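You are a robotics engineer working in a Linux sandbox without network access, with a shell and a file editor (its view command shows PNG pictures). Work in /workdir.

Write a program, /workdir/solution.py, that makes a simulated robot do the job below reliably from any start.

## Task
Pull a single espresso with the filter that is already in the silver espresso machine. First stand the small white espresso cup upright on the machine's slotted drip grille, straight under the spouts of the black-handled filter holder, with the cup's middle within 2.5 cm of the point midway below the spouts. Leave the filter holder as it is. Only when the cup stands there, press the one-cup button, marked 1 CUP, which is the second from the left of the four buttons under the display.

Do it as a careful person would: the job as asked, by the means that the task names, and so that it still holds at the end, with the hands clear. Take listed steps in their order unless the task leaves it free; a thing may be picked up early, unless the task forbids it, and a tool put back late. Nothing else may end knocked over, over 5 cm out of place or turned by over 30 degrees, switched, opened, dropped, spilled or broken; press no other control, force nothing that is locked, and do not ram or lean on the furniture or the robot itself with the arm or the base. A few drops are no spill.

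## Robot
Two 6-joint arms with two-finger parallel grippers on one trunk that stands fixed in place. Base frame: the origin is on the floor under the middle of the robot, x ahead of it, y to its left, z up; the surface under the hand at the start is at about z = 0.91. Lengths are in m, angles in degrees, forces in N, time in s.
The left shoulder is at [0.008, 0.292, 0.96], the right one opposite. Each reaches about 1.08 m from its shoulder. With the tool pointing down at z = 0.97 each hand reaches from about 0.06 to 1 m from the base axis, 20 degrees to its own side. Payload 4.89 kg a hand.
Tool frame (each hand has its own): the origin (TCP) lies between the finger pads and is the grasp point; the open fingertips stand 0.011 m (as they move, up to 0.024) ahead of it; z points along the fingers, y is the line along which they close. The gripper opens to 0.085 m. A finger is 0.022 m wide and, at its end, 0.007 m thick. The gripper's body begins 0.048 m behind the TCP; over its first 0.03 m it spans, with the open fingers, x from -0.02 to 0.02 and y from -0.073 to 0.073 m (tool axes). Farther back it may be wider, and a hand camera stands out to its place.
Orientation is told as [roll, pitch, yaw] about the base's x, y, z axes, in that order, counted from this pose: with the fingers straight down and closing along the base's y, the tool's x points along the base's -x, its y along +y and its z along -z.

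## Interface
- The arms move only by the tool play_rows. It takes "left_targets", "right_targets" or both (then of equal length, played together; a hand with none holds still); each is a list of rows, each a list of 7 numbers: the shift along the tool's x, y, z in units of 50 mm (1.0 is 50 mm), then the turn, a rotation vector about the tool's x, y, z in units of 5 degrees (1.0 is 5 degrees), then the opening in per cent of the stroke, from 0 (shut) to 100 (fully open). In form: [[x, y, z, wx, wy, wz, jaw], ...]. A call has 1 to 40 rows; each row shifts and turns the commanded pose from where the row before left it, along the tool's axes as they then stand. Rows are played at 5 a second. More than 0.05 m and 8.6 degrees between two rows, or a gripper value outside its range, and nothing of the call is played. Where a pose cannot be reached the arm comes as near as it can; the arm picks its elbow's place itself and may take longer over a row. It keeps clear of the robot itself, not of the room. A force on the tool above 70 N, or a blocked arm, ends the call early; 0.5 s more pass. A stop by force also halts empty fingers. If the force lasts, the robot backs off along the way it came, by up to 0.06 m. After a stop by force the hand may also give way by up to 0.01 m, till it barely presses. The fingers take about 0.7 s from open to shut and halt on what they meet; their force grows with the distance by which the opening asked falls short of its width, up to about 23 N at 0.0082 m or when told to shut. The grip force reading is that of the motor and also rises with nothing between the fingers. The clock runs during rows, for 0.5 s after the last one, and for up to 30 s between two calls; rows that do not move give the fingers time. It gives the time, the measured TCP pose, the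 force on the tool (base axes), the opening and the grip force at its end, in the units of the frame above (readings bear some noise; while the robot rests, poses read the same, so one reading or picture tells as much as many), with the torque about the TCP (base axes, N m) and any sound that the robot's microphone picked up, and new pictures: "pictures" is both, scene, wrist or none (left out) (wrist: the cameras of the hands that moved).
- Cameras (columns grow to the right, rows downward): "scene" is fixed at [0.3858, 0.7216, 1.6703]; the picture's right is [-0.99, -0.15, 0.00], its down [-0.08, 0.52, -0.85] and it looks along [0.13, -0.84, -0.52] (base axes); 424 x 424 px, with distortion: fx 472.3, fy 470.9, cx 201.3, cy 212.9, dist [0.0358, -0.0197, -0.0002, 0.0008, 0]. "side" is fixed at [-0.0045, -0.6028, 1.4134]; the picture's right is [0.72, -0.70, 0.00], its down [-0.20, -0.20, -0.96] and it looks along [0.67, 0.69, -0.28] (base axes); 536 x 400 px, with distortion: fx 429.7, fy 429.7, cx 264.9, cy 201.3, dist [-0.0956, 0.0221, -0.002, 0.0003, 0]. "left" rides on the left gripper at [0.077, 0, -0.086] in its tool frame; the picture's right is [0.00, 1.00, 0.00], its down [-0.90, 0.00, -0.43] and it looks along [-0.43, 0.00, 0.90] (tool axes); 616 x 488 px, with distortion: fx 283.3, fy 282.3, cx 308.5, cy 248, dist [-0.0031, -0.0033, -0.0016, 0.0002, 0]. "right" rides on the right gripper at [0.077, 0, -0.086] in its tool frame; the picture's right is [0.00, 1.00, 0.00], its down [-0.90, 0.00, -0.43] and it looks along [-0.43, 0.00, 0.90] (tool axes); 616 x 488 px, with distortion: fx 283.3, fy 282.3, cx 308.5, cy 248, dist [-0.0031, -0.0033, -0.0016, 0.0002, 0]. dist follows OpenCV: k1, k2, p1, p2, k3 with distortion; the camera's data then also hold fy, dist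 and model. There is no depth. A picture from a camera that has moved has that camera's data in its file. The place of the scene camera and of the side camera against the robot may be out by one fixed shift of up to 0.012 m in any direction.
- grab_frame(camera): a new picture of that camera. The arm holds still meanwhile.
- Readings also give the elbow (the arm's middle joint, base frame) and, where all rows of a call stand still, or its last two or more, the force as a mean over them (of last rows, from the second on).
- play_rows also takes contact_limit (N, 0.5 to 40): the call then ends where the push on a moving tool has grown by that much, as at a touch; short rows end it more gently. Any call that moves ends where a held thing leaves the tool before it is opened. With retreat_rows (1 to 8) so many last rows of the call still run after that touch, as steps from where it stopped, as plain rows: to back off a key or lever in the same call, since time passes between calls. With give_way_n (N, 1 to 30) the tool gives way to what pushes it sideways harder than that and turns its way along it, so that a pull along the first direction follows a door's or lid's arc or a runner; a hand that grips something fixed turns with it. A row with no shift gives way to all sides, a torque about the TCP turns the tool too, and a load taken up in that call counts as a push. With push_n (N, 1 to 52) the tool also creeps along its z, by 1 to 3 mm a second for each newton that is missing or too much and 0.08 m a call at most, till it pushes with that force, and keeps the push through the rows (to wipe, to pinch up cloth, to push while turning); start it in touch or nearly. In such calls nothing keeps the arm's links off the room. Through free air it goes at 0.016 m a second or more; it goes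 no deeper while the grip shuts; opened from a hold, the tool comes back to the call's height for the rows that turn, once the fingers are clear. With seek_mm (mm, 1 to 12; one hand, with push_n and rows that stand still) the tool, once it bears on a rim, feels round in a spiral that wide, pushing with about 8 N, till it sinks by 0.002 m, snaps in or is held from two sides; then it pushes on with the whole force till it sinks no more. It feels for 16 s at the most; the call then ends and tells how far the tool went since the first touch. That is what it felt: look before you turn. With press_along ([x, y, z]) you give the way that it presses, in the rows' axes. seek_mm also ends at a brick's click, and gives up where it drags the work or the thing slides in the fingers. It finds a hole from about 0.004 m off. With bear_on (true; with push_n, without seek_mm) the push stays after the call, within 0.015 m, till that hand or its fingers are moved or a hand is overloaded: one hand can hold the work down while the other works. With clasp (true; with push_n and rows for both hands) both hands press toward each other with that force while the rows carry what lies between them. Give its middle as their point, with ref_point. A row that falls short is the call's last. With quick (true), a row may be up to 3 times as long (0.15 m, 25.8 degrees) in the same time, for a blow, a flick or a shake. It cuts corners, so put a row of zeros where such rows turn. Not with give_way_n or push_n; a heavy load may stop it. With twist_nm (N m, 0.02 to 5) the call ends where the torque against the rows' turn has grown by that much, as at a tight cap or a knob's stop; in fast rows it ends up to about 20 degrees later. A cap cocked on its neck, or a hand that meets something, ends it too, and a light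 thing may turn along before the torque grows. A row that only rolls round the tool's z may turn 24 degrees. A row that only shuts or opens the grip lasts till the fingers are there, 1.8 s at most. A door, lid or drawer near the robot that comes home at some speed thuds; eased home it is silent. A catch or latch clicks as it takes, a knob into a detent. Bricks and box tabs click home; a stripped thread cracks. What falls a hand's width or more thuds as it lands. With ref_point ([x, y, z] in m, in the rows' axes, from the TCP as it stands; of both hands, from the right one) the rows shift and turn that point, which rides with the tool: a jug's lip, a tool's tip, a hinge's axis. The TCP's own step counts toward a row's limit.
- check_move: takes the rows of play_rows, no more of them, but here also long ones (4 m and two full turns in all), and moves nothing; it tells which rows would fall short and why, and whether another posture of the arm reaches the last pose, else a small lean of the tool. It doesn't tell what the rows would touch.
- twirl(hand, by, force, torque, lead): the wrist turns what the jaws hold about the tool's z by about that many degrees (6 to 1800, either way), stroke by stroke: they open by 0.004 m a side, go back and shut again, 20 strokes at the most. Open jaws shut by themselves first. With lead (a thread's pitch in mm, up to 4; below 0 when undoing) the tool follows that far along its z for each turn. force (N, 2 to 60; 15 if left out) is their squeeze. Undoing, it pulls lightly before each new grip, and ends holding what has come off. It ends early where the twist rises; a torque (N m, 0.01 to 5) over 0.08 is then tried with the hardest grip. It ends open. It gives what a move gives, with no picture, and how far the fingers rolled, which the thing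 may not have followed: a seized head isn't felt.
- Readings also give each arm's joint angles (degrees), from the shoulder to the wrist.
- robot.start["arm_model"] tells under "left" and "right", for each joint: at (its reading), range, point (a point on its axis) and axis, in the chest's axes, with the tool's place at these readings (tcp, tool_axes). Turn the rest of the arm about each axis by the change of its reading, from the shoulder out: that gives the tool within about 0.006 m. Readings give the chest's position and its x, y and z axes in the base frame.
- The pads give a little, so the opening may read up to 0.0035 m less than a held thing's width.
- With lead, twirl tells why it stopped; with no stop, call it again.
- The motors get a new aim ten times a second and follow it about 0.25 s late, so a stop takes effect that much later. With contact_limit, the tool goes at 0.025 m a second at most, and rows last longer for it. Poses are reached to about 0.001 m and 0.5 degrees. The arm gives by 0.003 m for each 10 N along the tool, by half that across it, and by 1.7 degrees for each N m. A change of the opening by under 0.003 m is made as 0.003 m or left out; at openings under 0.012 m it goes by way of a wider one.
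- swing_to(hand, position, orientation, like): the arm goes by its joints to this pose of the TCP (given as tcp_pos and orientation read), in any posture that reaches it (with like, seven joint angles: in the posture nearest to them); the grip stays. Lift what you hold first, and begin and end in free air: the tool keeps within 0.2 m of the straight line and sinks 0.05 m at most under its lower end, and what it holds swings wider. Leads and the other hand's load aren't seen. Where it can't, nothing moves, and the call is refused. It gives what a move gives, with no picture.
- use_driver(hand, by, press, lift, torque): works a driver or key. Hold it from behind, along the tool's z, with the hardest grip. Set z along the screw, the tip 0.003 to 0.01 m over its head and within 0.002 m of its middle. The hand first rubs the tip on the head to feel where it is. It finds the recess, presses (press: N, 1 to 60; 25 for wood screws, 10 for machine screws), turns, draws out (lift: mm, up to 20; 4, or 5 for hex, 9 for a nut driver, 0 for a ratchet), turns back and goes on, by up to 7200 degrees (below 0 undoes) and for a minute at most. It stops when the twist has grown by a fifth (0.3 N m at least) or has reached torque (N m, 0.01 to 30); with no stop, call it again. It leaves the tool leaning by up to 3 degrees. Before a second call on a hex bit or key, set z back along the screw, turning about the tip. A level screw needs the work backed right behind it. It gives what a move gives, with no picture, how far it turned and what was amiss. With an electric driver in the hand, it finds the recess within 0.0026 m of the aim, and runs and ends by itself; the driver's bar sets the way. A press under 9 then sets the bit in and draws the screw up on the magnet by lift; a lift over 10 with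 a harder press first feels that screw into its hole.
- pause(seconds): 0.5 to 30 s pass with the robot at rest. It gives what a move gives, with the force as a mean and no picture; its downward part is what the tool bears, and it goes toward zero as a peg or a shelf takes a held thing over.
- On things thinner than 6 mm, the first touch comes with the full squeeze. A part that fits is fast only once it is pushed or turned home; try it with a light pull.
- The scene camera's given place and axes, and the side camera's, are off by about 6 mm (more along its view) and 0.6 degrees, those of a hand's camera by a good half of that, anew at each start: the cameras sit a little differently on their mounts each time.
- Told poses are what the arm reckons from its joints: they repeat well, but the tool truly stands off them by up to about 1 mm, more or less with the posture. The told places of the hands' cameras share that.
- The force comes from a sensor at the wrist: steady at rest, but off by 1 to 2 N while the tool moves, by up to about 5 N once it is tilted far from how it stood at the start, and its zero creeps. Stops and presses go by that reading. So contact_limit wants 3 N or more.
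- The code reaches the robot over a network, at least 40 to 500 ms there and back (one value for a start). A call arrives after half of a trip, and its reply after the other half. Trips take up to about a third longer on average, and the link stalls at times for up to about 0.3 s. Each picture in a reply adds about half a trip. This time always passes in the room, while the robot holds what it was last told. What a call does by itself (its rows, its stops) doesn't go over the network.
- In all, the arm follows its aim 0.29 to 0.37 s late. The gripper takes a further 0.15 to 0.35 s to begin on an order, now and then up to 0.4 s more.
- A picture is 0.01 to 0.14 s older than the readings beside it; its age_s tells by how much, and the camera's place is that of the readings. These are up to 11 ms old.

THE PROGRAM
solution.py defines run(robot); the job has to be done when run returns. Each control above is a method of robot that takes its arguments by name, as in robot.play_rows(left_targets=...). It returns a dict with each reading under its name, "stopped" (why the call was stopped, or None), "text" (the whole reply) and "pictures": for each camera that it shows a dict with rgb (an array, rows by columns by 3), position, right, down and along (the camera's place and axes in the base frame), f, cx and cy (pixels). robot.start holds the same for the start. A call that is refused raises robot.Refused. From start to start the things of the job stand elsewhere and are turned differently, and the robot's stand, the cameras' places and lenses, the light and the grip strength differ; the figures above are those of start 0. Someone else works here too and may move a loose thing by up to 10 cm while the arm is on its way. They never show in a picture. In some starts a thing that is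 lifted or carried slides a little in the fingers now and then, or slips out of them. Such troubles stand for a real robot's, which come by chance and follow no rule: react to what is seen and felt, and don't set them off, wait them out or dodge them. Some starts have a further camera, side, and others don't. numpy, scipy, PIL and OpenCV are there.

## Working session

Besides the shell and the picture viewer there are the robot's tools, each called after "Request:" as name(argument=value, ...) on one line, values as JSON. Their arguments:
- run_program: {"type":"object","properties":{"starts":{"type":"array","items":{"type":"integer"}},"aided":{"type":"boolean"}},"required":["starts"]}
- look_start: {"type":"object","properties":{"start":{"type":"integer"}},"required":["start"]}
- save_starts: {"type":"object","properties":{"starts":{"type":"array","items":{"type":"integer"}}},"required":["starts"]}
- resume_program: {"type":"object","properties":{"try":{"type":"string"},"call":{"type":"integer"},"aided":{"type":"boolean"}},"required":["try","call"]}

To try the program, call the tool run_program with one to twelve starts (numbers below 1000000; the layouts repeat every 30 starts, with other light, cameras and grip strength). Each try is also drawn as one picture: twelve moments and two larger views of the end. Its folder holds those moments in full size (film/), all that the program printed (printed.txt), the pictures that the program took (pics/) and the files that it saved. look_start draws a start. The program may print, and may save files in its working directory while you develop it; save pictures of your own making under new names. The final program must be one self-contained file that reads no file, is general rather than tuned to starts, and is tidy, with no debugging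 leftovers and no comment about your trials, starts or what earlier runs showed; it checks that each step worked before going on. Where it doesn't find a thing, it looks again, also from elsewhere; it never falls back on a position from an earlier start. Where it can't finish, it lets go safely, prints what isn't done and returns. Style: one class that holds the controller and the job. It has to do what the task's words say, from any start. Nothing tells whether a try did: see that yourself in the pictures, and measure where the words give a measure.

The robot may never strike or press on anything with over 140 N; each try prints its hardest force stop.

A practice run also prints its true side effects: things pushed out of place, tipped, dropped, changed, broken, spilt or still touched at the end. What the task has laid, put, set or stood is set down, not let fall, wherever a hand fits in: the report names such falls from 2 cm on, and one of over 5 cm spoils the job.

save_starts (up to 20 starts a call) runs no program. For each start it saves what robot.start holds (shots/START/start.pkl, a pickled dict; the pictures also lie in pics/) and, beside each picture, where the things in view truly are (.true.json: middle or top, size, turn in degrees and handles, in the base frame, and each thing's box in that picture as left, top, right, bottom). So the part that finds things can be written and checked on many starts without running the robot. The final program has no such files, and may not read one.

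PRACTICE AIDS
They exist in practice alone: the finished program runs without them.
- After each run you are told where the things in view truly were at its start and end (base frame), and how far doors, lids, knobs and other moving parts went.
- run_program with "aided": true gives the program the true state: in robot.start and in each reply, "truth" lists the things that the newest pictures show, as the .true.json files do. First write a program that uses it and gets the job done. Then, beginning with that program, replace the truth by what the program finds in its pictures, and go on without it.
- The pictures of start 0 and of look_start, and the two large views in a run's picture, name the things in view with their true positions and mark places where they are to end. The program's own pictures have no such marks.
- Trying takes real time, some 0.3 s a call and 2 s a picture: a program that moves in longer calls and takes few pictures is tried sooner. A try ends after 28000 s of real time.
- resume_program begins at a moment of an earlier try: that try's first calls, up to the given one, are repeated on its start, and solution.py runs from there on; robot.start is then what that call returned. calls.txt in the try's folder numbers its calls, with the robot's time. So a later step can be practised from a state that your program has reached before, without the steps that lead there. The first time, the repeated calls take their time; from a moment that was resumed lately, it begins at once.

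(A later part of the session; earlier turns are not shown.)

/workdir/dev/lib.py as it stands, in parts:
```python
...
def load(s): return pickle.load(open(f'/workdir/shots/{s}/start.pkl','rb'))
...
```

Request:
run_program(starts=[2,3,5,6,7,9,10,11,12,13,14,22], aided=true)

```text
start 2: the program ran to its end; ended at 136 s after 46 calls; force stops 0; side effects: none; picture: runs/011_start2/film.png
truly, at the start (base frame, m): espresso cup middle [0.327, -0.206, 0.938], turned -112.0 degrees; brewing spot top [0.837, 0.0, 0.961], turned -90.0 degrees; one-cup button middle [0.757, 0.017, 1.202], slid to -0.0 (shut 0.0, open 0.002); power button middle [0.757, 0.051, 1.202], slid to -0.0 (shut 0.0, open 0.002); grind size dial middle [0.785, 0.138, 1.238], turned to 60.0 degrees (shut 0.0, open 120.0); two-cup button middle [0.757, -0.017, 1.202], slid to -0.0 (shut 0.0, open 0.002); hot water button middle [0.757, -0.051, 1.202], slid to -0.0 (shut 0.0, open 0.002); steam knob middle [0.785, -0.138, 1.228], turned to 0.0 degrees (shut 0.0, open 90.0)
truly, at the end (base frame, m): espresso cup middle [0.847, 0.005, 0.989], turned 28.0 degrees; brewing spot top [0.837, 0.0, 0.961], turned -90.0 degrees; one-cup button middle [0.757, 0.017, 1.202], slid to -0.0 (shut 0.0, open 0.002); power button middle [0.757, 0.051, 1.202], slid to -0.0 (shut 0.0, open 0.002); two-cup button middle [0.757, -0.017, 1.202], slid to -0.0 (shut 0.0, open 0.002); hot water button middle [0.757, -0.051, 1.202], slid to -0.0 (shut 0.0, open 0.002); pressure needle middle [0.756, -0.04, 1.247], turned to 0.0 degrees (shut 0.0, open 240.0); portafilter middle [0.776, 0.018, 1.088], turned -105.0 degrees; grind size dial middle [0.785, 0.138, 1.238], turned to 60.0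 degrees (shut 0.0, open 120.0); grind button middle [0.795, 0.138, 1.185], slid to -0.0 (shut 0.0, open 0.002); steam knob middle [0.785, -0.138, 1.228], turned to 0.0 degrees (shut 0.0, open 90.0); steam wand middle [0.803, -0.149, 1.093], turned to -0.0 degrees (shut 0.0, open 38.0); yellow microfibre cloth middle [0.623, -0.025, 0.915], its own corners [[0.532, 0.129, 0.916], [0.523, -0.164, 0.925], [0.717, -0.18, 0.914], [0.724, 0.123, 0.913]], 98% lying open; drip tray middle [0.802, 0.0, 0.939], turned -90.0 degrees; drip grille middle [0.816, 0.0, 0.957], turned -90.0 degrees; hopper lid middle [0.91, 0.105, 1.38], turned -90.0 degrees
truly, parts that move: one-cup button slides from 0 (shut) to 2 (open) mm: -0 at the start, -0 to 1.3 on the way, -0 at the end; power button slides from 0 (shut) to 2 (open) mm: -0 at the start, -0 to -0 on the way, -0 at the end; grind size dial turns from 0 (shut) to 120 (open) degrees: 60 at the start, 60 to 60 on the way, 60 at the end; two-cup button slides from 0 (shut) to 2 (open) mm: -0 at the start, -0 to -0 on the way, -0 at the end; hot water button slides from 0 (shut) to 2 (open) mm: -0 at the start, -0 to -0 on the way, -0 at the end; steam knob turns from 0 (shut) to 90 (open) degrees: 0 at the start, 0 to 0 on the way, 0 at the end; steam wand turns from 0 (shut) to 38 (open) degrees: -0 at the start, -0 to -0 on the way, -0 at the end; grind button slides from 0 (shut) to 2 (open) mm: -0 at the start, -0 to -0 on the way, -0 at the end
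!  0.063 
restaged -112 28 [([-1, -1, 40], 0, 60), ([-1, 0, 39], 0, 60)] [ 0. -0. -0.] (27.0, 0)
h 0 grip 37.2 [[4, 0, -43, 0, 60]]
off [4, 0, -44, 0, 60] [-0.6 -0.6  0. ] (28.0, 0)

start 3: the program ran to its end; ended at 139 s after 58 calls; force stops 0; side effects: none; picture: runs/011_start3/film.png
truly, at the start (base frame, m): espresso cup middle [0.392, -0.089, 0.938], turned 172.0 degrees; brewing spot top [0.837, 0.0, 0.961], turned -90.0 degrees; one-cup button middle [0.757, 0.017, 1.202], slid to -0.0 (shut 0.0, open 0.002); power button middle [0.757, 0.051, 1.202], slid to -0.0 (shut 0.0, open 0.002); grind size dial middle [0.785, 0.138, 1.238], turned to 60.0 degrees (shut 0.0, open 120.0); two-cup button middle [0.757, -0.017, 1.202], slid to -0.0 (shut 0.0, open 0.002); hot water button middle [0.757, -0.051, 1.202], slid to -0.0 (shut 0.0, open 0.002); steam knob middle [0.785, -0.138, 1.228], turned to 0.0 degrees (shut 0.0, open 90.0); grind button middle [0.795, 0.138, 1.185], slid to -0.0 (shut 0.0, open 0.002)
truly, at the end (base frame, m): espresso cup middle [0.845, 0.009, 0.989], turned 48.0 degrees; brewing spot top [0.837, 0.0, 0.961], turned -90.0 degrees; one-cup button middle [0.757, 0.017, 1.202], slid to -0.0 (shut 0.0, open 0.002); two-cup button middle [0.757, -0.017, 1.202], slid to -0.0 (shut 0.0, open 0.002); power button middle [0.757, 0.051, 1.202], slid to -0.0 (shut 0.0, open 0.002); hot water button middle [0.757, -0.051, 1.202], slid to -0.0 (shut 0.0, open 0.002); pressure needle middle [0.756, -0.04, 1.247], turned to 0.0 degrees (shut 0.0, open 240.0); portafilter middle [0.776, 0.018, 1.088], turned -105.0 degrees; grind size dial middle [0.785, 0.138, 1.238], turned to 60.0 degrees (shut 0.0, open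 120.0); grind button middle [0.795, 0.138, 1.185], slid to -0.0 (shut 0.0, open 0.002); steam knob middle [0.785, -0.138, 1.228], turned to 0.0 degrees (shut 0.0, open 90.0); steam wand middle [0.803, -0.149, 1.093], turned to -0.0 degrees (shut 0.0, open 38.0); yellow microfibre cloth middle [0.647, -0.04, 0.918], its own corners [[0.519, 0.081, 0.914], [0.612, -0.19, 0.924], [0.726, -0.18, 0.914], [0.711, 0.125, 0.913]], 80% lying open; drip tray middle [0.802, 0.0, 0.939], turned -90.0 degrees; drip grille middle [0.816, 0.0, 0.957], turned -90.0 degrees; hopper lid middle [0.91, 0.105, 1.38], turned -90.0 degrees
truly, parts that move: one-cup button slides from 0 (shut) to 2 (open) mm: -0 at the start, -0 to 1.6 on the way, -0 at the end; power button slides from 0 (shut) to 2 (open) mm: -0 at the start, -0 to -0 on the way, -0 at the end; grind size dial turns from 0 (shut) to 120 (open) degrees: 60 at the start, 60 to 60 on the way, 60 at the end; two-cup button slides from 0 (shut) to 2 (open) mm: -0 at the start, -0 to -0 on the way, -0 at the end; hot water button slides from 0 (shut) to 2 (open) mm: -0 at the start, -0 to -0 on the way, -0 at the end; steam knob turns from 0 (shut) to 90 (open) degrees: 0 at the start, 0 to 0 on the way, 0 at the end; grind button slides from 0 (shut) to 2 (open) mm: -0 at the start, -0 to -0 on the way, -0 at the end; steam wand turns from 0 (shut) to 38 (open) degrees: -0 at the start, -0 to -0 on the way, -0 at the end
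!  0.058 
restaged -8 -120 [([0, 0, 40], 0, 60), ([0, 0, 39], 0, 60)] [ 0.     0.001 -0.   ] (60.0, 0)
h 20 grip 1.9 [[4, 0, -43, 0, 61], [-5, -1, -66, 3, 60], [-68, -6, -106, 0, 37]]
LOST 4 81.5 [0.618, -0.103, 0.938] 0 None
h 20 grip 41.4 [[5, 0, -42, 0, 61]]
off [5, 0, -42, 0, 61] [-0.   0.1  0. ] (48.0, 0)

start 5: the program ran to its end; ended at 120 s after 54 calls; force stops 0; side effects: none; picture: runs/011_start5/film.png
truly, at the start (base frame, m): espresso cup middle [0.428, -0.094, 0.938], turned 50.0 degrees; brewing spot top [0.837, 0.1, 0.961], turned -90.0 degrees; one-cup button middle [0.757, 0.117, 1.202], slid to -0.0 (shut 0.0, open 0.002); power button middle [0.757, 0.151, 1.202], slid to -0.0 (shut 0.0, open 0.002); two-cup button middle [0.757, 0.083, 1.202], slid to -0.0 (shut 0.0, open 0.002); steam knob middle [0.785, -0.038, 1.228], turned to 0.0 degrees (shut 0.0, open 90.0); hot water button middle [0.757, 0.049, 1.202], slid to -0.0 (shut 0.0, open 0.002); grind size dial middle [0.785, 0.238, 1.238], turned to 60.0 degrees (shut 0.0, open 120.0)
truly, at the end (base frame, m): espresso cup middle [0.843, 0.11, 0.989], turned 54.0 degrees; brewing spot top [0.837, 0.1, 0.961], turned -90.0 degrees; one-cup button middle [0.757, 0.117, 1.202], slid to -0.0 (shut 0.0, open 0.002); power button middle [0.757, 0.151, 1.202], slid to -0.0 (shut 0.0, open 0.002); two-cup button middle [0.757, 0.083, 1.202], slid to -0.0 (shut 0.0, open 0.002); hot water button middle [0.757, 0.049, 1.202], slid to -0.0 (shut 0.0, open 0.002); pressure needle middle [0.756, 0.06, 1.247], turned to 0.0 degrees (shut 0.0, open 240.0); portafilter middle [0.776, 0.118, 1.088], turned -105.0 degrees; grind size dial middle [0.785, 0.238, 1.238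], turned to 60.0 degrees (shut 0.0, open 120.0); grind button middle [0.795, 0.238, 1.185], slid to -0.0 (shut 0.0, open 0.002); steam knob middle [0.785, -0.038, 1.228], turned to 0.0 degrees (shut 0.0, open 90.0); steam wand middle [0.803, -0.049, 1.093], turned to -0.0 degrees (shut 0.0, open 38.0); yellow microfibre cloth middle [0.623, 0.075, 0.915], its own corners [[0.532, 0.229, 0.916], [0.523, -0.064, 0.925], [0.717, -0.08, 0.914], [0.724, 0.223, 0.913]], 98% lying open; drip tray middle [0.802, 0.1, 0.939], turned -90.0 degrees; drip grille middle [0.816, 0.1, 0.957], turned -90.0 degrees; hopper lid middle [0.91, 0.205, 1.38], turned -90.0 degrees
truly, parts that move: one-cup button slides from 0 (shut) to 2 (open) mm: -0 at the start, -0 to 1.3 on the way, -0 at the end; power button slides from 0 (shut) to 2 (open) mm: -0 at the start, -0 to -0 on the way, -0 at the end; two-cup button slides from 0 (shut) to 2 (open) mm: -0 at the start, -0 to -0 on the way, -0 at the end; steam knob turns from 0 (shut) to 90 (open) degrees: 0 at the start, 0 to 0 on the way, 0 at the end; hot water button slides from 0 (shut) to 2 (open) mm: -0 at the start, -0 to -0 on the way, -0 at the end; grind size dial turns from 0 (shut) to 120 (open) degrees: 60 at the start, 60 to 60 on the way, 60 at the end; steam wand turns from 0 (shut) to 38 (open) degrees: -0 at the start, -0 to -0 on the way, -0 at the end; grind button slides from 0 (shut) to 2 (open) mm: -0 at the start, -0 to -0 on the way, -0 at the end
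!  0.053 
! held 0.149 stopped in row 3 (right hand): the held thing left the tool; the commanded pose is now the
h 35 grip 15.4 [[4, 1, -43, 0, 61], [-2, 0, -67, 3, 59], [-15, 8, -67, 25, 22]]
LOST 3 39.2 [0.474, -0.083, 0.943] 27 None
!  0.007 
h 30 grip 19.0 [[4, 0, -43, 0, 61], [3, 0, -41, 3, 60]]
off [4, 1, -37, 4, 59] [-2.1 -1.7  0. ] (54.0, 0)
h 26 grip 21.8 [[4, 1, -43, 0, 60]]
off [5, 0, -43, 0, 60] [-1.1  0.3  0. ] (54.0, 0)

start 6: the program ran to its end; ended at 172 s after 66 calls; force stops 0; side effects: none; picture: runs/011_start6/film.png
truly, at the start (base frame, m): espresso cup middle [0.365, -0.207, 0.938], turned -115.0 degrees; brewing spot top [0.837, 0.0, 0.961], turned -90.0 degrees; one-cup button middle [0.757, 0.017, 1.202], slid to -0.0 (shut 0.0, open 0.002); power button middle [0.757, 0.051, 1.202], slid to -0.0 (shut 0.0, open 0.002); grind size dial middle [0.785, 0.138, 1.238], turned to 60.0 degrees (shut 0.0, open 120.0); two-cup button middle [0.757, -0.017, 1.202], slid to -0.0 (shut 0.0, open 0.002); hot water button middle [0.757, -0.051, 1.202], slid to -0.0 (shut 0.0, open 0.002); steam knob middle [0.785, -0.138, 1.228], turned to 0.0 degrees (shut 0.0, open 90.0)
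truly, at the end (base frame, m): espresso cup middle [0.847, 0.006, 0.989], turned 28.0 degrees; brewing spot top [0.837, 0.0, 0.961], turned -90.0 degrees; one-cup button middle [0.757, 0.017, 1.202], slid to -0.0 (shut 0.0, open 0.002); two-cup button middle [0.757, -0.017, 1.202], slid to -0.0 (shut 0.0, open 0.002); power button middle [0.757, 0.051, 1.202], slid to -0.0 (shut 0.0, open 0.002); hot water button middle [0.757, -0.051, 1.202], slid to -0.0 (shut 0.0, open 0.002); pressure needle middle [0.756, -0.04, 1.247], turned to 0.0 degrees (shut 0.0, open 240.0); portafilter middle [0.776, 0.018, 1.088], turned -105.0 degrees; grind size dial middle [0.785, 0.138, 1.238], turned to 60.0 degrees (shut 0.0, open 120.0); grind button middle [0.795, 0.138, 1.185], slid to -0.0 (shut 0.0, open 0.002); steam knob middle [0.785, -0.138, 1.228], turned to 0.0 degrees (shut 0.0, open 90.0); steam wand middle [0.803, -0.149, 1.093], turned to -0.0 degrees (shut 0.0, open 38.0); yellow microfibre cloth middle [0.623, -0.025, 0.915], its own corners [[0.532, 0.129, 0.916], [0.523, -0.164, 0.925], [0.717, -0.18, 0.914], [0.724, 0.123, 0.913]], 98% lying open; drip tray middle [0.802, 0.0, 0.939], turned -90.0 degrees; drip grille middle [0.816, 0.0, 0.957], turned -90.0 degrees; hopper lid middle [0.91, 0.105, 1.38], turned -90.0 degrees
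truly, parts that move: one-cup button slides from 0 (shut) to 2 (open) mm: -0 at the start, -0 to 1.7 on the way, -0 at the end; power button slides from 0 (shut) to 2 (open) mm: -0 at the start, -0 to -0 on the way, -0 at the end; grind size dial turns from 0 (shut) to 120 (open) degrees: 60 at the start, 60 to 60 on the way, 60 at the end; two-cup button slides from 0 (shut) to 2 (open) mm: -0 at the start, -0 to -0 on the way, -0 at the end; hot water button slides from 0 (shut) to 2 (open) mm: -0 at the start, -0 to -0 on the way, -0 at the end; steam knob turns from 0 (shut) to 90 (open) degrees: 0 at the start, 0 to 0 on the way, 0 at the end; steam wand turns from 0 (shut) to 38 (open) degrees: -0 at the start, -0 to -0 on the way, -0 at the end; grind button slides from 0 (shut) to 2 (open) mm: -0 at the start, -0 to -0 on the way, -0 at the end
!  0.063 
moved at top2 [-0.069 -0.069  0.   ]
restaged -115 28 [([0, 0, 41], 0, 60), ([1, 0, 31], 4, 59)] [-0.003 -0.002 -0.   ] (28.0, 0)
h 0 grip 32.9 [[4, 0, -43, 0, 60], [4, 0, -38, 2, 59]]
off [3, 0, -38, 2, 59] [-1.6 -1.6  0. ] (28.0, 0)
h 0 grip 35.9 [[4, 1, -43, 0, 60]]
off [4, 0, -42, 0, 60] [-0.6  0.4  0. ] (28.0, 0)

start 7: the program ran to its end; ended at 123 s after 46 calls; force stops 0; side effects: none; picture: runs/011_start7/film.png
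truly, at the start (base frame, m): espresso cup middle [0.389, -0.049, 0.938], turned -58.0 degrees; brewing spot top [0.887, 0.05, 0.961], turned -90.0 degrees; one-cup button middle [0.807, 0.067, 1.202], slid to -0.0 (shut 0.0, open 0.002)
truly, at the end (base frame, m): espresso cup middle [0.898, 0.055, 0.989], turned 28.0 degrees; brewing spot top [0.887, 0.05, 0.961], turned -90.0 degrees; one-cup button middle [0.807, 0.067, 1.202], slid to -0.0 (shut 0.0, open 0.002); power button middle [0.807, 0.101, 1.202], slid to -0.0 (shut 0.0, open 0.002); two-cup button middle [0.807, 0.033, 1.202], slid to -0.0 (shut 0.0, open 0.002); hot water button middle [0.807, -0.001, 1.202], slid to -0.0 (shut 0.0, open 0.002); pressure needle middle [0.806, 0.01, 1.247], turned to 0.0 degrees (shut 0.0, open 240.0); portafilter middle [0.826, 0.068, 1.088], turned -105.0 degrees; grind size dial middle [0.835, 0.188, 1.238], turned to 60.0 degrees (shut 0.0, open 120.0); grind button middle [0.845, 0.188, 1.185], slid to -0.0 (shut 0.0, open 0.002); steam knob middle [0.835, -0.088, 1.228], turned to 0.0 degrees (shut 0.0, open 90.0); steam wand middle [0.853, -0.099, 1.093], turned to -0.0 degrees (shut 0.0, open 38.0); yellow microfibre cloth middle [0.673, 0.025, 0.915], its own corners [[0.582, 0.179, 0.916], [0.573, -0.113, 0.925], [0.767, -0.13, 0.914], [0.774, 0.173, 0.913]], 98% lying open; drip tray middle [0.852, 0.05, 0.939], turned -90.0 degrees; drip grille middle [0.866, 0.05, 0.957], turned -90.0 degrees; hopper lid middle [0.96, 0.155, 1.38], turned -90.0 degrees
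truly, parts that move: one-cup button slides from 0 (shut) to 2 (open) mm: -0 at the start, -0 to 1.6 on the way, -0 at the end; hot water button slides from 0 (shut) to 2 (open) mm: -0 at the start, -0 to -0 on the way, -0 at the end; two-cup button slides from 0 (shut) to 2 (open) mm: -0 at the start, -0 to -0 on the way, -0 at the end; steam knob turns from 0 (shut) to 90 (open) degrees: 0 at the start, 0 to 0 on the way, 0 at the end; power button slides from 0 (shut) to 2 (open) mm: -0 at the start, -0 to -0 on the way, -0 at the end; steam wand turns from 0 (shut) to 38 (open) degrees: -0 at the start, -0 to -0 on the way, -0 at the end; grind size dial turns from 0 (shut) to 120 (open) degrees: 60 at the start, 60 to 60 on the way, 60 at the end; grind button slides from 0 (shut) to 2 (open) mm: -0 at the start, -0 to -0 on the way, -0 at the end
!  0.055 
restaged -58 28 [([0, 0, 41], 0, 60), ([0, 0, 41], 1, 60)] [-0.001 -0.    -0.   ] (27.0, 0)
h 0 grip 28.6 [[4, 0, -44, 0, 60]]
off [4, 0, -44, 0, 60] [ 0.4 -0.6  0. ] (28.0, 0)

start 9: the program ran to its end; ended at 140 s after 54 calls; force stops 0; side effects: none; picture: runs/011_start9/film.png
truly, at the start (base frame, m): espresso cup middle [0.368, -0.122, 0.938], turned 139.0 degrees; brewing spot top [0.787, 0.05, 0.961], turned -90.0 degrees; one-cup button middle [0.707, 0.067, 1.202], slid to -0.0 (shut 0.0, open 0.002); steam knob middle [0.735, -0.088, 1.228], turned to 0.0 degrees (shut 0.0, open 90.0); power button middle [0.707, 0.101, 1.202], slid to -0.0 (shut 0.0, open 0.002); hot water button middle [0.707, -0.001, 1.202], slid to -0.0 (shut 0.0, open 0.002); grind size dial middle [0.735, 0.188, 1.238], turned to 60.0 degrees (shut 0.0, open 120.0); two-cup button middle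 [0.707, 0.033, 1.202], slid to -0.0 (shut 0.0, open 0.002); grind button middle [0.745, 0.188, 1.185], slid to -0.0 (shut 0.0, open 0.002)
truly, at the end (base frame, m): espresso cup middle [0.797, 0.056, 0.989], turned 29.0 degrees; brewing spot top [0.787, 0.05, 0.961], turned -90.0 degrees; one-cup button middle [0.707, 0.067, 1.202], slid to -0.0 (shut 0.0, open 0.002); two-cup button middle [0.707, 0.033, 1.202], slid to -0.0 (shut 0.0, open 0.002); power button middle [0.707, 0.101, 1.202], slid to -0.0 (shut 0.0, open 0.002); hot water button middle [0.707, -0.001, 1.202], slid to -0.0 (shut 0.0, open 0.002); pressure needle middle [0.706, 0.01, 1.247], turned to 0.0 degrees (shut 0.0, open 240.0); portafilter middle [0.726, 0.068, 1.088], turned -105.0 degrees; grind size dial middle [0.735, 0.188, 1.238], turned to 60.0 degrees (shut 0.0, open 120.0); grind button middle [0.745, 0.188, 1.185], slid to -0.0 (shut 0.0, open 0.002); steam knob middle [0.735, -0.088, 1.228], turned to 0.0 degrees (shut 0.0, open 90.0); steam wand middle [0.753, -0.099, 1.093], turned to -0.0 degrees (shut 0.0, open 38.0); yellow microfibre cloth middle [0.573, 0.025, 0.915], its own corners [[0.482, 0.179, 0.916], [0.473, -0.114, 0.925], [0.667, -0.13, 0.914], [0.674, 0.173, 0.913]], 98% lying open; drip tray middle [0.752, 0.05, 0.939], turned -90.0 degrees; drip grille middle [0.766, 0.05, 0.957], turned -90.0 degrees; hopper lid middle [0.86, 0.155, 1.38], turned -90.0 degrees
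truly, parts that move: one-cup button slides from 0 (shut) to 2 (open) mm: -0 at the start, -0 to 1.7 on the way, -0 at the end; steam knob turns from 0 (shut) to 90 (open) degrees: 0 at the start, 0 to 0 on the way, 0 at the end; power button slides from 0 (shut) to 2 (open) mm: -0 at the start, -0 to -0 on the way, -0 at the end; hot water button slides from 0 (shut) to 2 (open) mm: -0 at the start, -0 to -0 on the way, -0 at the end; grind size dial turns from 0 (shut) to 120 (open) degrees: 60 at the start, 60 to 60 on the way, 60 at the end; two-cup button slides from 0 (shut) to 2 (open) mm: -0 at the start, -0 to -0 on the way, -0 at the end; grind button slides from 0 (shut) to 2 (open) mm: -0 at the start, -0 to -0 on the way, -0 at the end; steam wand turns from 0 (shut) to 38 (open) degrees: -0 at the start, -0 to -0 on the way, -0 at the end
!  0.051 
moved at top2 [-0.02672061  0.08424063  0.        ]
restaged 134 28 [([-1, 0, 40], 0, 60), ([-1, 0, 40], 0, 60)] [ 0.002  0.001 -0.   ] (29.0, 0)
h 2 grip 37.4 [[5, 1, -43, 0, 60]]
off [5, 0, -43, 1, 60] [-0.5  0.2  0. ] (29.0, 0)

start 10: the program ran to its end; ended at 120 s after 46 calls; force stops 0; side effects: none; picture: runs/011_start10/film.png
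truly, at the start (base frame, m): espresso cup middle [0.318, -0.083, 0.938], turned 123.0 degrees; brewing spot top [0.837, 0.05, 0.961], turned -90.0 degrees; one-cup button middle [0.757, 0.067, 1.202], slid to -0.0 (shut 0.0, open 0.002); power button middle [0.757, 0.101, 1.202], slid to -0.0 (shut 0.0, open 0.002); two-cup button middle [0.757, 0.033, 1.202], slid to -0.0 (shut 0.0, open 0.002); hot water button middle [0.757, -0.001, 1.202], slid to -0.0 (shut 0.0, open 0.002); grind size dial middle [0.785, 0.188, 1.238], turned to 60.0 degrees (shut 0.0, open 120.0); steam knob middle [0.785, -0.088, 1.228], turned to 0.0 degrees (shut 0.0, open 90.0)
truly, at the end (base frame, m): espresso cup middle [0.849, 0.056, 0.989], turned 28.0 degrees; brewing spot top [0.837, 0.05, 0.961], turned -90.0 degrees; one-cup button middle [0.757, 0.067, 1.202], slid to -0.0 (shut 0.0, open 0.002); two-cup button middle [0.757, 0.033, 1.202], slid to -0.0 (shut 0.0, open 0.002); power button middle [0.757, 0.101, 1.202], slid to -0.0 (shut 0.0, open 0.002); hot water button middle [0.757, -0.001, 1.202], slid to -0.0 (shut 0.0, open 0.002); pressure needle middle [0.756, 0.01, 1.247], turned to 0.0 degrees (shut 0.0, open 240.0); portafilter middle [0.776, 0.068, 1.088], turned -105.0 degrees; grind size dial middle [0.785, 0.188, 1.238], turned to 60.0 degrees (shut 0.0, open 120.0); grind button middle [0.795, 0.188, 1.185], slid to -0.0 (shut 0.0, open 0.002); steam knob middle [0.785, -0.088, 1.228], turned to 0.0 degrees (shut 0.0, open 90.0); steam wand middle [0.803, -0.099, 1.093], turned to -0.0 degrees (shut 0.0, open 38.0); yellow microfibre cloth middle [0.623, 0.025, 0.915], its own corners [[0.532, 0.179, 0.916], [0.523, -0.114, 0.925], [0.717, -0.13, 0.914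], [0.724, 0.173, 0.913]], 98% lying open; drip tray middle [0.802, 0.05, 0.939], turned -90.0 degrees; drip grille middle [0.816, 0.05, 0.957], turned -90.0 degrees; hopper lid middle [0.91, 0.155, 1.38], turned -90.0 degrees
truly, parts that move: one-cup button slides from 0 (shut) to 2 (open) mm: -0 at the start, -0 to 1.3 on the way, -0 at the end; power button slides from 0 (shut) to 2 (open) mm: -0 at the start, -0 to -0 on the way, -0 at the end; two-cup button slides from 0 (shut) to 2 (open) mm: -0 at the start, -0 to -0 on the way, -0 at the end; hot water button slides from 0 (shut) to 2 (open) mm: -0 at the start, -0 to -0 on the way, -0 at the end; grind size dial turns from 0 (shut) to 120 (open) degrees: 60 at the start, 60 to 60 on the way, 60 at the end; steam knob turns from 0 (shut) to 90 (open) degrees: 0 at the start, 0 to 0 on the way, 0 at the end; steam wand turns from 0 (shut) to 38 (open) degrees: -0 at the start, -0 to -0 on the way, -0 at the end; grind button slides from 0 (shut) to 2 (open) mm: -0 at the start, -0 to -0 on the way, -0 at the end
!  0.057 
restaged 123 28 [([0, 1, 40], 0, 60), ([4, 1, 56], 2, 60)] [-0.004  0.    -0.   ] (28.0, 0)
h 0 grip 34.7 [[4, 0, -43, 0, 60]]
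off [4, 0, -43, 0, 60] [1.4 0.4 0. ] (28.0, 0)

start 11: the program ran to its end; ended at 129 s after 46 calls; force stops 0; side effects: none; picture: runs/011_start11/film.png
truly, at the start (base frame, m): espresso cup middle [0.447, -0.149, 0.938], turned 97.0 degrees; brewing spot top [0.887, 0.05, 0.961], turned -90.0 degrees; one-cup button middle [0.807, 0.067, 1.202], slid to -0.0 (shut 0.0, open 0.002)
truly, at the end (base frame, m): espresso cup middle [0.897, 0.056, 0.989], turned 28.0 degrees; brewing spot top [0.887, 0.05, 0.961], turned -90.0 degrees; one-cup button middle [0.807, 0.067, 1.202], slid to -0.0 (shut 0.0, open 0.002); power button middle [0.807, 0.101, 1.202], slid to -0.0 (shut 0.0, open 0.002); two-cup button middle [0.807, 0.033, 1.202], slid to -0.0 (shut 0.0, open 0.002); hot water button middle [0.807, -0.001, 1.202], slid to -0.0 (shut 0.0, open 0.002); pressure needle middle [0.806, 0.01, 1.247], turned to 0.0 degrees (shut 0.0, open 240.0); portafilter middle [0.826, 0.068, 1.088], turned -105.0 degrees; grind size dial middle [0.835, 0.188, 1.238], turned to 60.0 degrees (shut 0.0, open 120.0); grind button middle [0.845, 0.188, 1.185], slid to -0.0 (shut 0.0, open 0.002); steam knob middle [0.835, -0.088, 1.228], turned to 0.0 degrees (shut 0.0, open 90.0); steam wand middle [0.853, -0.099, 1.093], turned to -0.0 degrees (shut 0.0, open 38.0); yellow microfibre cloth middle [0.673, 0.025, 0.915], its own corners [[0.582, 0.179, 0.916], [0.573, -0.113, 0.925], [0.767, -0.13, 0.914], [0.774, 0.173, 0.913]], 98% lying open; drip tray middle [0.852, 0.05, 0.939], turned -90.0 degrees; drip grille middle [0.866, 0.05, 0.957], turned -90.0 degrees; hopper lid middle [0.96, 0.155, 1.38], turned -90.0 degrees
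truly, parts that move: one-cup button slides from 0 (shut) to 2 (open) mm: -0 at the start, -0 to 1.7 on the way, -0 at the end; hot water button slides from 0 (shut) to 2 (open) mm: -0 at the start, -0 to -0 on the way, -0 at the end; two-cup button slides from 0 (shut) to 2 (open) mm: -0 at the start, -0 to -0 on the way, -0 at the end; steam knob turns from 0 (shut) to 90 (open) degrees: 0 at the start, 0 to 0 on the way, 0 at the end; power button slides from 0 (shut) to 2 (open) mm: -0 at the start, -0 to -0 on the way, -0 at the end; steam wand turns from 0 (shut) to 38 (open) degrees: -0 at the start, -0 to -0 on the way, -0 at the end; grind size dial turns from 0 (shut) to 120 (open) degrees: 60 at the start, 60 to 60 on the way, 60 at the end; grind button slides from 0 (shut) to 2 (open) mm: -0 at the start, -0 to -0 on the way, -0 at the end
!  0.055 
restaged 97 28 [([0, 0, 40], 1, 60), ([1, 1, 39], 1, 60)] [-0.001  0.001 -0.   ] (28.0, 0)
h 0 grip 23.9 [[5, 0, -43, 0, 60]]
off [4, 0, -43, 0, 60] [-0.6  0.4  0. ] (28.0, 0)

start 12: the program ran to its end; ended at 89 s after 31 calls; force stops 0; side effects: none; picture: runs/011_start12/film.png
truly, at the start (base frame, m): espresso cup middle [0.472, -0.04, 0.938], turned 17.0 degrees; brewing spot top [0.887, 0.05, 0.961], turned -90.0 degrees; one-cup button middle [0.807, 0.067, 1.202], slid to -0.0 (shut 0.0, open 0.002)
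truly, at the end (base frame, m): espresso cup middle [0.897, 0.055, 0.989], turned 28.0 degrees; brewing spot top [0.887, 0.05, 0.961], turned -90.0 degrees; one-cup button middle [0.807, 0.067, 1.202], slid to -0.0 (shut 0.0, open 0.002); two-cup button middle [0.807, 0.033, 1.202], slid to -0.0 (shut 0.0, open 0.002); power button middle [0.807, 0.101, 1.202], slid to -0.0 (shut 0.0, open 0.002); hot water button middle [0.807, -0.001, 1.202], slid to -0.0 (shut 0.0, open 0.002); pressure needle middle [0.806, 0.01, 1.247], turned to 0.0 degrees (shut 0.0, open 240.0); portafilter middle [0.826, 0.068, 1.088], turned -105.0 degrees; grind size dial middle [0.835, 0.188, 1.238], turned to 60.0 degrees (shut 0.0, open 120.0); grind button middle [0.845, 0.188, 1.185], slid to -0.0 (shut 0.0, open 0.002); steam knob middle [0.835, -0.088, 1.228], turned to 0.0 degrees (shut 0.0, open 90.0); steam wand middle [0.853, -0.099, 1.093], turned to -0.0 degrees (shut 0.0, open 38.0); yellow microfibre cloth middle [0.673, 0.025, 0.915], its own corners [[0.582, 0.179, 0.916], [0.573, -0.113, 0.925], [0.767, -0.13, 0.914], [0.774, 0.173, 0.913]], 98% lying open; drip tray middle [0.852, 0.05, 0.939], turned -90.0 degrees; drip grille middle [0.866, 0.05, 0.957], turned -90.0 degrees; hopper lid middle [0.96, 0.155, 1.38], turned -90.0 degrees
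truly, parts that move: one-cup button slides from 0 (shut) to 2 (open) mm: -0 at the start, -0 to 1.7 on the way, -0 at the end; hot water button slides from 0 (shut) to 2 (open) mm: -0 at the start, -0 to -0 on the way, -0 at the end; two-cup button slides from 0 (shut) to 2 (open) mm: -0 at the start, -0 to -0 on the way, -0 at the end; steam knob turns from 0 (shut) to 90 (open) degrees: 0 at the start, 0 to 0 on the way, 0 at the end; power button slides from 0 (shut) to 2 (open) mm: -0 at the start, -0 to -0 on the way, -0 at the end; steam wand turns from 0 (shut) to 38 (open) degrees: -0 at the start, -0 to -0 on the way, -0 at the end; grind size dial turns from 0 (shut) to 120 (open) degrees: 60 at the start, 60 to 60 on the way, 60 at the end; grind button slides from 0 (shut) to 2 (open) mm: -0 at the start, -0 to -0 on the way, -0 at the end
!  0.054 
h 0 grip 39.8 [[5, 0, -44, 1, 60], [4, 0, -37, 3, 59]]
off [5, 0, -37, 2, 59] [-0.6 -0.6  0. ] (28.0, 0)

start 13: the program ran to its end; ended at 82 s after 31 calls; force stops 0; side effects: none; picture: runs/011_start13/film.png
truly, at the start (base frame, m): espresso cup middle [0.473, -0.12, 0.938], turned -178.0 degrees; brewing spot top [0.837, 0.0, 0.961], turned -90.0 degrees; one-cup button middle [0.757, 0.017, 1.202], slid to -0.0 (shut 0.0, open 0.002); hot water button middle [0.757, -0.051, 1.202], slid to -0.0 (shut 0.0, open 0.002); power button middle [0.757, 0.051, 1.202], slid to -0.0 (shut 0.0, open 0.002); two-cup button middle [0.757, -0.017, 1.202], slid to -0.0 (shut 0.0, open 0.002); steam knob middle [0.785, -0.138, 1.228], turned to 0.0 degrees (shut 0.0, open 90.0); grind size dial middle [0.785, 0.138, 1.238], turned to 60.0 degrees (shut 0.0, open 120.0)
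truly, at the end (base frame, m): espresso cup middle [0.826, -0.006, 0.989], turned -152.0 degrees; brewing spot top [0.837, 0.0, 0.961], turned -90.0 degrees; one-cup button middle [0.757, 0.017, 1.202], slid to -0.0 (shut 0.0, open 0.002); power button middle [0.757, 0.051, 1.202], slid to -0.0 (shut 0.0, open 0.002); two-cup button middle [0.757, -0.017, 1.202], slid to -0.0 (shut 0.0, open 0.002); hot water button middle [0.757, -0.051, 1.202], slid to -0.0 (shut 0.0, open 0.002); pressure needle middle [0.756, -0.04, 1.247], turned to 0.0 degrees (shut 0.0, open 240.0); portafilter middle [0.776, 0.018, 1.088], turned -105.0 degrees; grind size dial middle [0.785, 0.138, 1.238], turned to 60.0 degrees (shut 0.0, open 120.0); grind button middle [0.795, 0.138, 1.185], slid to -0.0 (shut 0.0, open 0.002); steam knob middle [0.785, -0.138, 1.228], turned to 0.0 degrees (shut 0.0, open 90.0); steam wand middle [0.803, -0.149, 1.093], turned to -0.0 degrees (shut 0.0, open 38.0); yellow microfibre cloth middle [0.623, -0.025, 0.915], its own corners [[0.532, 0.129, 0.916], [0.523, -0.164, 0.925], [0.717, -0.18, 0.914], [0.724, 0.123, 0.913]], 98% lying open; drip tray middle [0.802, 0.0, 0.939], turned -90.0 degrees; drip grille middle [0.816, 0.0, 0.957], turned -90.0 degrees; hopper lid middle [0.91, 0.105, 1.38], turned -90.0 degrees
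truly, parts that move: one-cup button slides from 0 (shut) to 2 (open) mm: -0 at the start, -0 to 1.7 on the way, -0 at the end; hot water button slides from 0 (shut) to 2 (open) mm: -0 at the start, -0 to -0 on the way, -0 at the end; power button slides from 0 (shut) to 2 (open) mm: -0 at the start, -0 to -0 on the way, -0 at the end; two-cup button slides from 0 (shut) to 2 (open) mm: -0 at the start, -0 to -0 on the way, -0 at the end; steam knob turns from 0 (shut) to 90 (open) degrees: 0 at the start, 0 to 0 on the way, 0 at the end; grind size dial turns from 0 (shut) to 120 (open) degrees: 60 at the start, 60 to 60 on the way, 60 at the end; steam wand turns from 0 (shut) to 38 (open) degrees: -0 at the start, -0 to -0 on the way, -0 at the end; grind button slides from 0 (shut) to 2 (open) mm: -0 at the start, -0 to -0 on the way, -0 at the end
!  0.056 
h 180 grip 38.9 [[4, 0, -43, 0, 60]]
off [4, 0, -43, 1, 60] [-0.4 -0.4  0. ] (-152.0, 0)

start 14: the program ran to its end; ended at 121 s after 46 calls; force stops 0; side effects: none; picture: runs/011_start14/film.png
truly, at the start (base frame, m): espresso cup middle [0.292, -0.074, 0.938], turned 98.0 degrees; brewing spot top [0.837, 0.05, 0.961], turned -90.0 degrees; one-cup button middle [0.757, 0.067, 1.202], slid to -0.0 (shut 0.0, open 0.002); hot water button middle [0.757, -0.001, 1.202], slid to -0.0 (shut 0.0, open 0.002); steam knob middle [0.785, -0.088, 1.228], turned to 0.0 degrees (shut 0.0, open 90.0); two-cup button middle [0.757, 0.033, 1.202], slid to -0.0 (shut 0.0, open 0.002)
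truly, at the end (base frame, m): espresso cup middle [0.848, 0.056, 0.989], turned 28.0 degrees; brewing spot top [0.837, 0.05, 0.961], turned -90.0 degrees; one-cup button middle [0.757, 0.067, 1.202], slid to -0.0 (shut 0.0, open 0.002); power button middle [0.757, 0.101, 1.202], slid to -0.0 (shut 0.0, open 0.002); two-cup button middle [0.757, 0.033, 1.202], slid to -0.0 (shut 0.0, open 0.002); hot water button middle [0.757, -0.001, 1.202], slid to -0.0 (shut 0.0, open 0.002); pressure needle middle [0.756, 0.01, 1.247], turned to 0.0 degrees (shut 0.0, open 240.0); portafilter middle [0.776, 0.068, 1.088], turned -105.0 degrees; grind size dial middle [0.785, 0.188, 1.238], turned to 60.0 degrees (shut 0.0, open 120.0); grind button middle [0.795, 0.188, 1.185], slid to -0.0 (shut 0.0, open 0.002); steam knob middle [0.785, -0.088, 1.228], turned to 0.0 degrees (shut 0.0, open 90.0); steam wand middle [0.803, -0.099, 1.093], turned to -0.0 degrees (shut 0.0, open 38.0); yellow microfibre cloth middle [0.623, 0.025, 0.915], its own corners [[0.532, 0.179, 0.916], [0.523, -0.114, 0.925], [0.717, -0.13, 0.914], [0.724, 0.173, 0.913]], 98% lying open; drip tray middle [0.802, 0.05, 0.939], turned -90.0 degrees; drip grille middle [0.816, 0.05, 0.957], turned -90.0 degrees; hopper lid middle [0.91, 0.155, 1.38], turned -90.0 degrees
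truly, parts that move: one-cup button slides from 0 (shut) to 2 (open) mm: -0 at the start, -0 to 1.8 on the way, -0 at the end; hot water button slides from 0 (shut) to 2 (open) mm: -0 at the start, -0 to -0 on the way, -0 at the end; steam knob turns from 0 (shut) to 90 (open) degrees: 0 at the start, 0 to 0 on the way, 0 at the end; two-cup button slides from 0 (shut) to 2 (open) mm: -0 at the start, -0 to -0 on the way, -0 at the end; power button slides from 0 (shut) to 2 (open) mm: -0 at the start, -0 to -0 on the way, -0 at the end; steam wand turns from 0 (shut) to 38 (open) degrees: -0 at the start, -0 to -0 on the way, -0 at the end; grind size dial turns from 0 (shut) to 120 (open) degrees: 60 at the start, 60 to 60 on the way, 60 at the end; grind button slides from 0 (shut) to 2 (open) mm: -0 at the start, -0 to -0 on the way, -0 at the end
!  0.05 
restaged 98 28 [([0, -1, 40], 0, 60), ([0, 0, 40], 0, 60)] [ 0.  0. -0.] (28.0, 0)
h 0 grip 37.0 [[4, 0, -43, 0, 60]]
off [4, 0, -43, 0, 60] [0.4 0.4 0. ] (28.0, 0)

start 22: the program ran to its end; ended at 126 s after 46 calls; force stops 0; side effects: none; picture: runs/011_start22/film.png
truly, at the start (base frame, m): espresso cup middle [0.229, -0.077, 0.938], turned 97.0 degrees; brewing spot top [0.787, 0.05, 0.961], turned -90.0 degrees; one-cup button middle [0.707, 0.067, 1.202], slid to -0.0 (shut 0.0, open 0.002); power button middle [0.707, 0.101, 1.202], slid to -0.0 (shut 0.0, open 0.002); grind size dial middle [0.735, 0.188, 1.238], turned to 60.0 degrees (shut 0.0, open 120.0); two-cup button middle [0.707, 0.033, 1.202], slid to -0.0 (shut 0.0, open 0.002); hot water button middle [0.707, -0.001, 1.202], slid to -0.0 (shut 0.0, open 0.002); steam knob middle [0.735, -0.088, 1.228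], turned to 0.0 degrees (shut 0.0, open 90.0); grind button middle [0.745, 0.188, 1.185], slid to -0.0 (shut 0.0, open 0.002)
truly, at the end (base frame, m): espresso cup middle [0.798, 0.056, 0.989], turned 28.0 degrees; brewing spot top [0.787, 0.05, 0.961], turned -90.0 degrees; one-cup button middle [0.707, 0.067, 1.202], slid to -0.0 (shut 0.0, open 0.002); two-cup button middle [0.707, 0.033, 1.202], slid to -0.0 (shut 0.0, open 0.002); power button middle [0.707, 0.101, 1.202], slid to -0.0 (shut 0.0, open 0.002); hot water button middle [0.707, -0.001, 1.202], slid to -0.0 (shut 0.0, open 0.002); pressure needle middle [0.706, 0.01, 1.247], turned to 0.0 degrees (shut 0.0, open 240.0); portafilter middle [0.726, 0.068, 1.088], turned -105.0 degrees; grind size dial middle [0.735, 0.188, 1.238], turned to 60.0 degrees (shut 0.0, open 120.0); grind button middle [0.745, 0.188, 1.185], slid to -0.0 (shut 0.0, open 0.002); steam knob middle [0.735, -0.088, 1.228], turned to 0.0 degrees (shut 0.0, open 90.0); steam wand middle [0.753, -0.099, 1.093], turned to -0.0 degrees (shut 0.0, open 38.0); yellow microfibre cloth middle [0.573, 0.025, 0.915], its own corners [[0.482, 0.179, 0.916], [0.473, -0.114, 0.925], [0.667, -0.13, 0.914], [0.674, 0.173, 0.913]], 98% lying open; drip tray middle [0.752, 0.05, 0.939], turned -90.0 degrees; drip grille middle [0.766, 0.05, 0.957], turned -90.0 degrees; hopper lid middle [0.86, 0.155, 1.38], turned -90.0 degrees
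truly, parts that move: one-cup button slides from 0 (shut) to 2 (open) mm: -0 at the start, -0 to 1.4 on the way, -0 at the end; power button slides from 0 (shut) to 2 (open) mm: -0 at the start, -0 to -0 on the way, -0 at the end; grind size dial turns from 0 (shut) to 120 (open) degrees: 60 at the start, 60 to 60 on the way, 60 at the end; two-cup button slides from 0 (shut) to 2 (open) mm: -0 at the start, -0 to -0 on the way, -0 at the end; hot water button slides from 0 (shut) to 2 (open) mm: -0 at the start, -0 to -0 on the way, -0 at the end; steam knob turns from 0 (shut) to 90 (open) degrees: 0 at the start, 0 to 0 on the way, 0 at the end; grind button slides from 0 (shut) to 2 (open) mm: -0 at the start, -0 to -0 on the way, -0 at the end; steam wand turns from 0 (shut) to 38 (open) degrees: -0 at the start, -0 to -0 on the way, -0 at the end
!  0.059 
restaged 97 28 [([0, 0, 40], 0, 60), ([-1, -2, 40], 1, 60)] [ 0.001 -0.001 -0.   ] (28.0, 0)
h 0 grip 20.5 [[5, 3, -43, 1, 60]]
off [4, 5, -43, 1, 60] [0.4 0.4 0. ] (28.0, 0)
```

```bash
cd /workdir/dev; cat > t5.py <<'E'
from lib import *
import sys
for s in (3,5):
    L=pickle.load(open(f'../runs/011_start{s}/log.pkl','rb'))
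    on=0;ims=[]
    for tag,r in L:
        if tag=='grip' and on==0: on=1
        if on and on<9:
            on+=1;c=r['truth']['espresso cup']; print(s,tag,r['time'],r['right_tcp_pos'],r['right_wrist_force'],r['right_width'],r['right_grip_force'],c['centre'],c['tilt'],r.get('heard'))
            if 'right' in r['pictures'] and len(ims)<4: ims.append(cv2.resize(r['pictures']['right']['rgb'][:,:,::-1],None,fx=.6,fy=.6))
    cv2.imwrite(f'v{s}.png',np.hstack(ims))
cv2.imwrite('v.png',np.vstack([cv2.imread('v3.png'),cv2.imread('v5.png')]))
E
python3 t5.py
```

```text
3 grip 72.8 [0.449, -0.0318, 0.9529] [2.6, -0.6, -7.0] 0.0607 42.6 [0.458, -0.019, 0.938] 0 None
3 held 74.9 [0.4489, -0.0317, 0.9765] [3.4, -0.3, -7.7] 0.06 41.5 [0.449, -0.023, 0.939] 3 None
3 held 77.2 [0.6125, -0.1192, 0.9767] [2.1, -0.5, -7.3] 0.06 40.7 [0.614, -0.11, 0.94] 4 None
3 held 78.6 [0.6754, -0.0872, 1.0163] [1.9, -1.6, -6.4] 0.0373 1.9 [0.618, -0.103, 0.938] 0 None
3  80.2 [0.6753, -0.0871, 1.0162] [1.6, -1.0, -6.9] 0.0 33.3 [0.618, -0.103, 0.938] 0 None
3 lost 81.5 [0.6753, -0.0871, 1.0162] [2.1, -1.0, -6.4] 0.0 33.4 [0.618, -0.103, 0.938] 0 None
3  83.0 [0.6752, -0.0872, 1.0363] [2.2, -1.1, -6.7] 0.0851 0.0 [0.618, -0.103, 0.938] 0 None
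3 lost 84.7 [0.6043, -0.1243, 1.0564] [2.4, -0.4, -6.3] 0.0851 0.1 [0.618, -0.103, 0.938] 0 None
5 grip 33.0 [0.4166, -0.1044, 0.9529] [-3.1, -1.0, 0.8] 0.0612 21.5 [0.429, -0.095, 0.938] 0 None
5 held 35.0 [0.4166, -0.1044, 0.9782] [-1.9, -3.7, 4.9] 0.0592 21.4 [0.422, -0.096, 0.939] 3 None
5 held 36.4 [0.4762, -0.0776, 0.9824] [-0.6, -1.7, 14.5] 0.022 15.4 [0.473, -0.082, 0.943] 25 None
5  38.0 [0.4771, -0.0772, 0.9843] [-0.8, -0.7, 18.6] 0.0164 19.5 [0.474, -0.083, 0.943] 27 None
5 lost 39.2 [0.477, -0.0772, 0.9843] [-1.2, -0.9, 18.9] 0.0164 19.5 [0.474, -0.083, 0.943] 27 None
5  40.9 [0.4755, -0.0786, 0.9975] [-2.9, -1.4, 0.2] 0.0853 0.1 [0.465, -0.069, 0.938] 4 None
5 lost 42.5 [0.4062, -0.1149, 1.0239] [-2.3, -1.1, 0.1] 0.0853 0.1 [0.464, -0.071, 0.938] 0 None
5 lost 44.6 [0.5006, -0.0798, 1.1499] [-3.0, -1.7, 0.3] 0.0853 0.0 [0.464, -0.071, 0.938] 0 None
```

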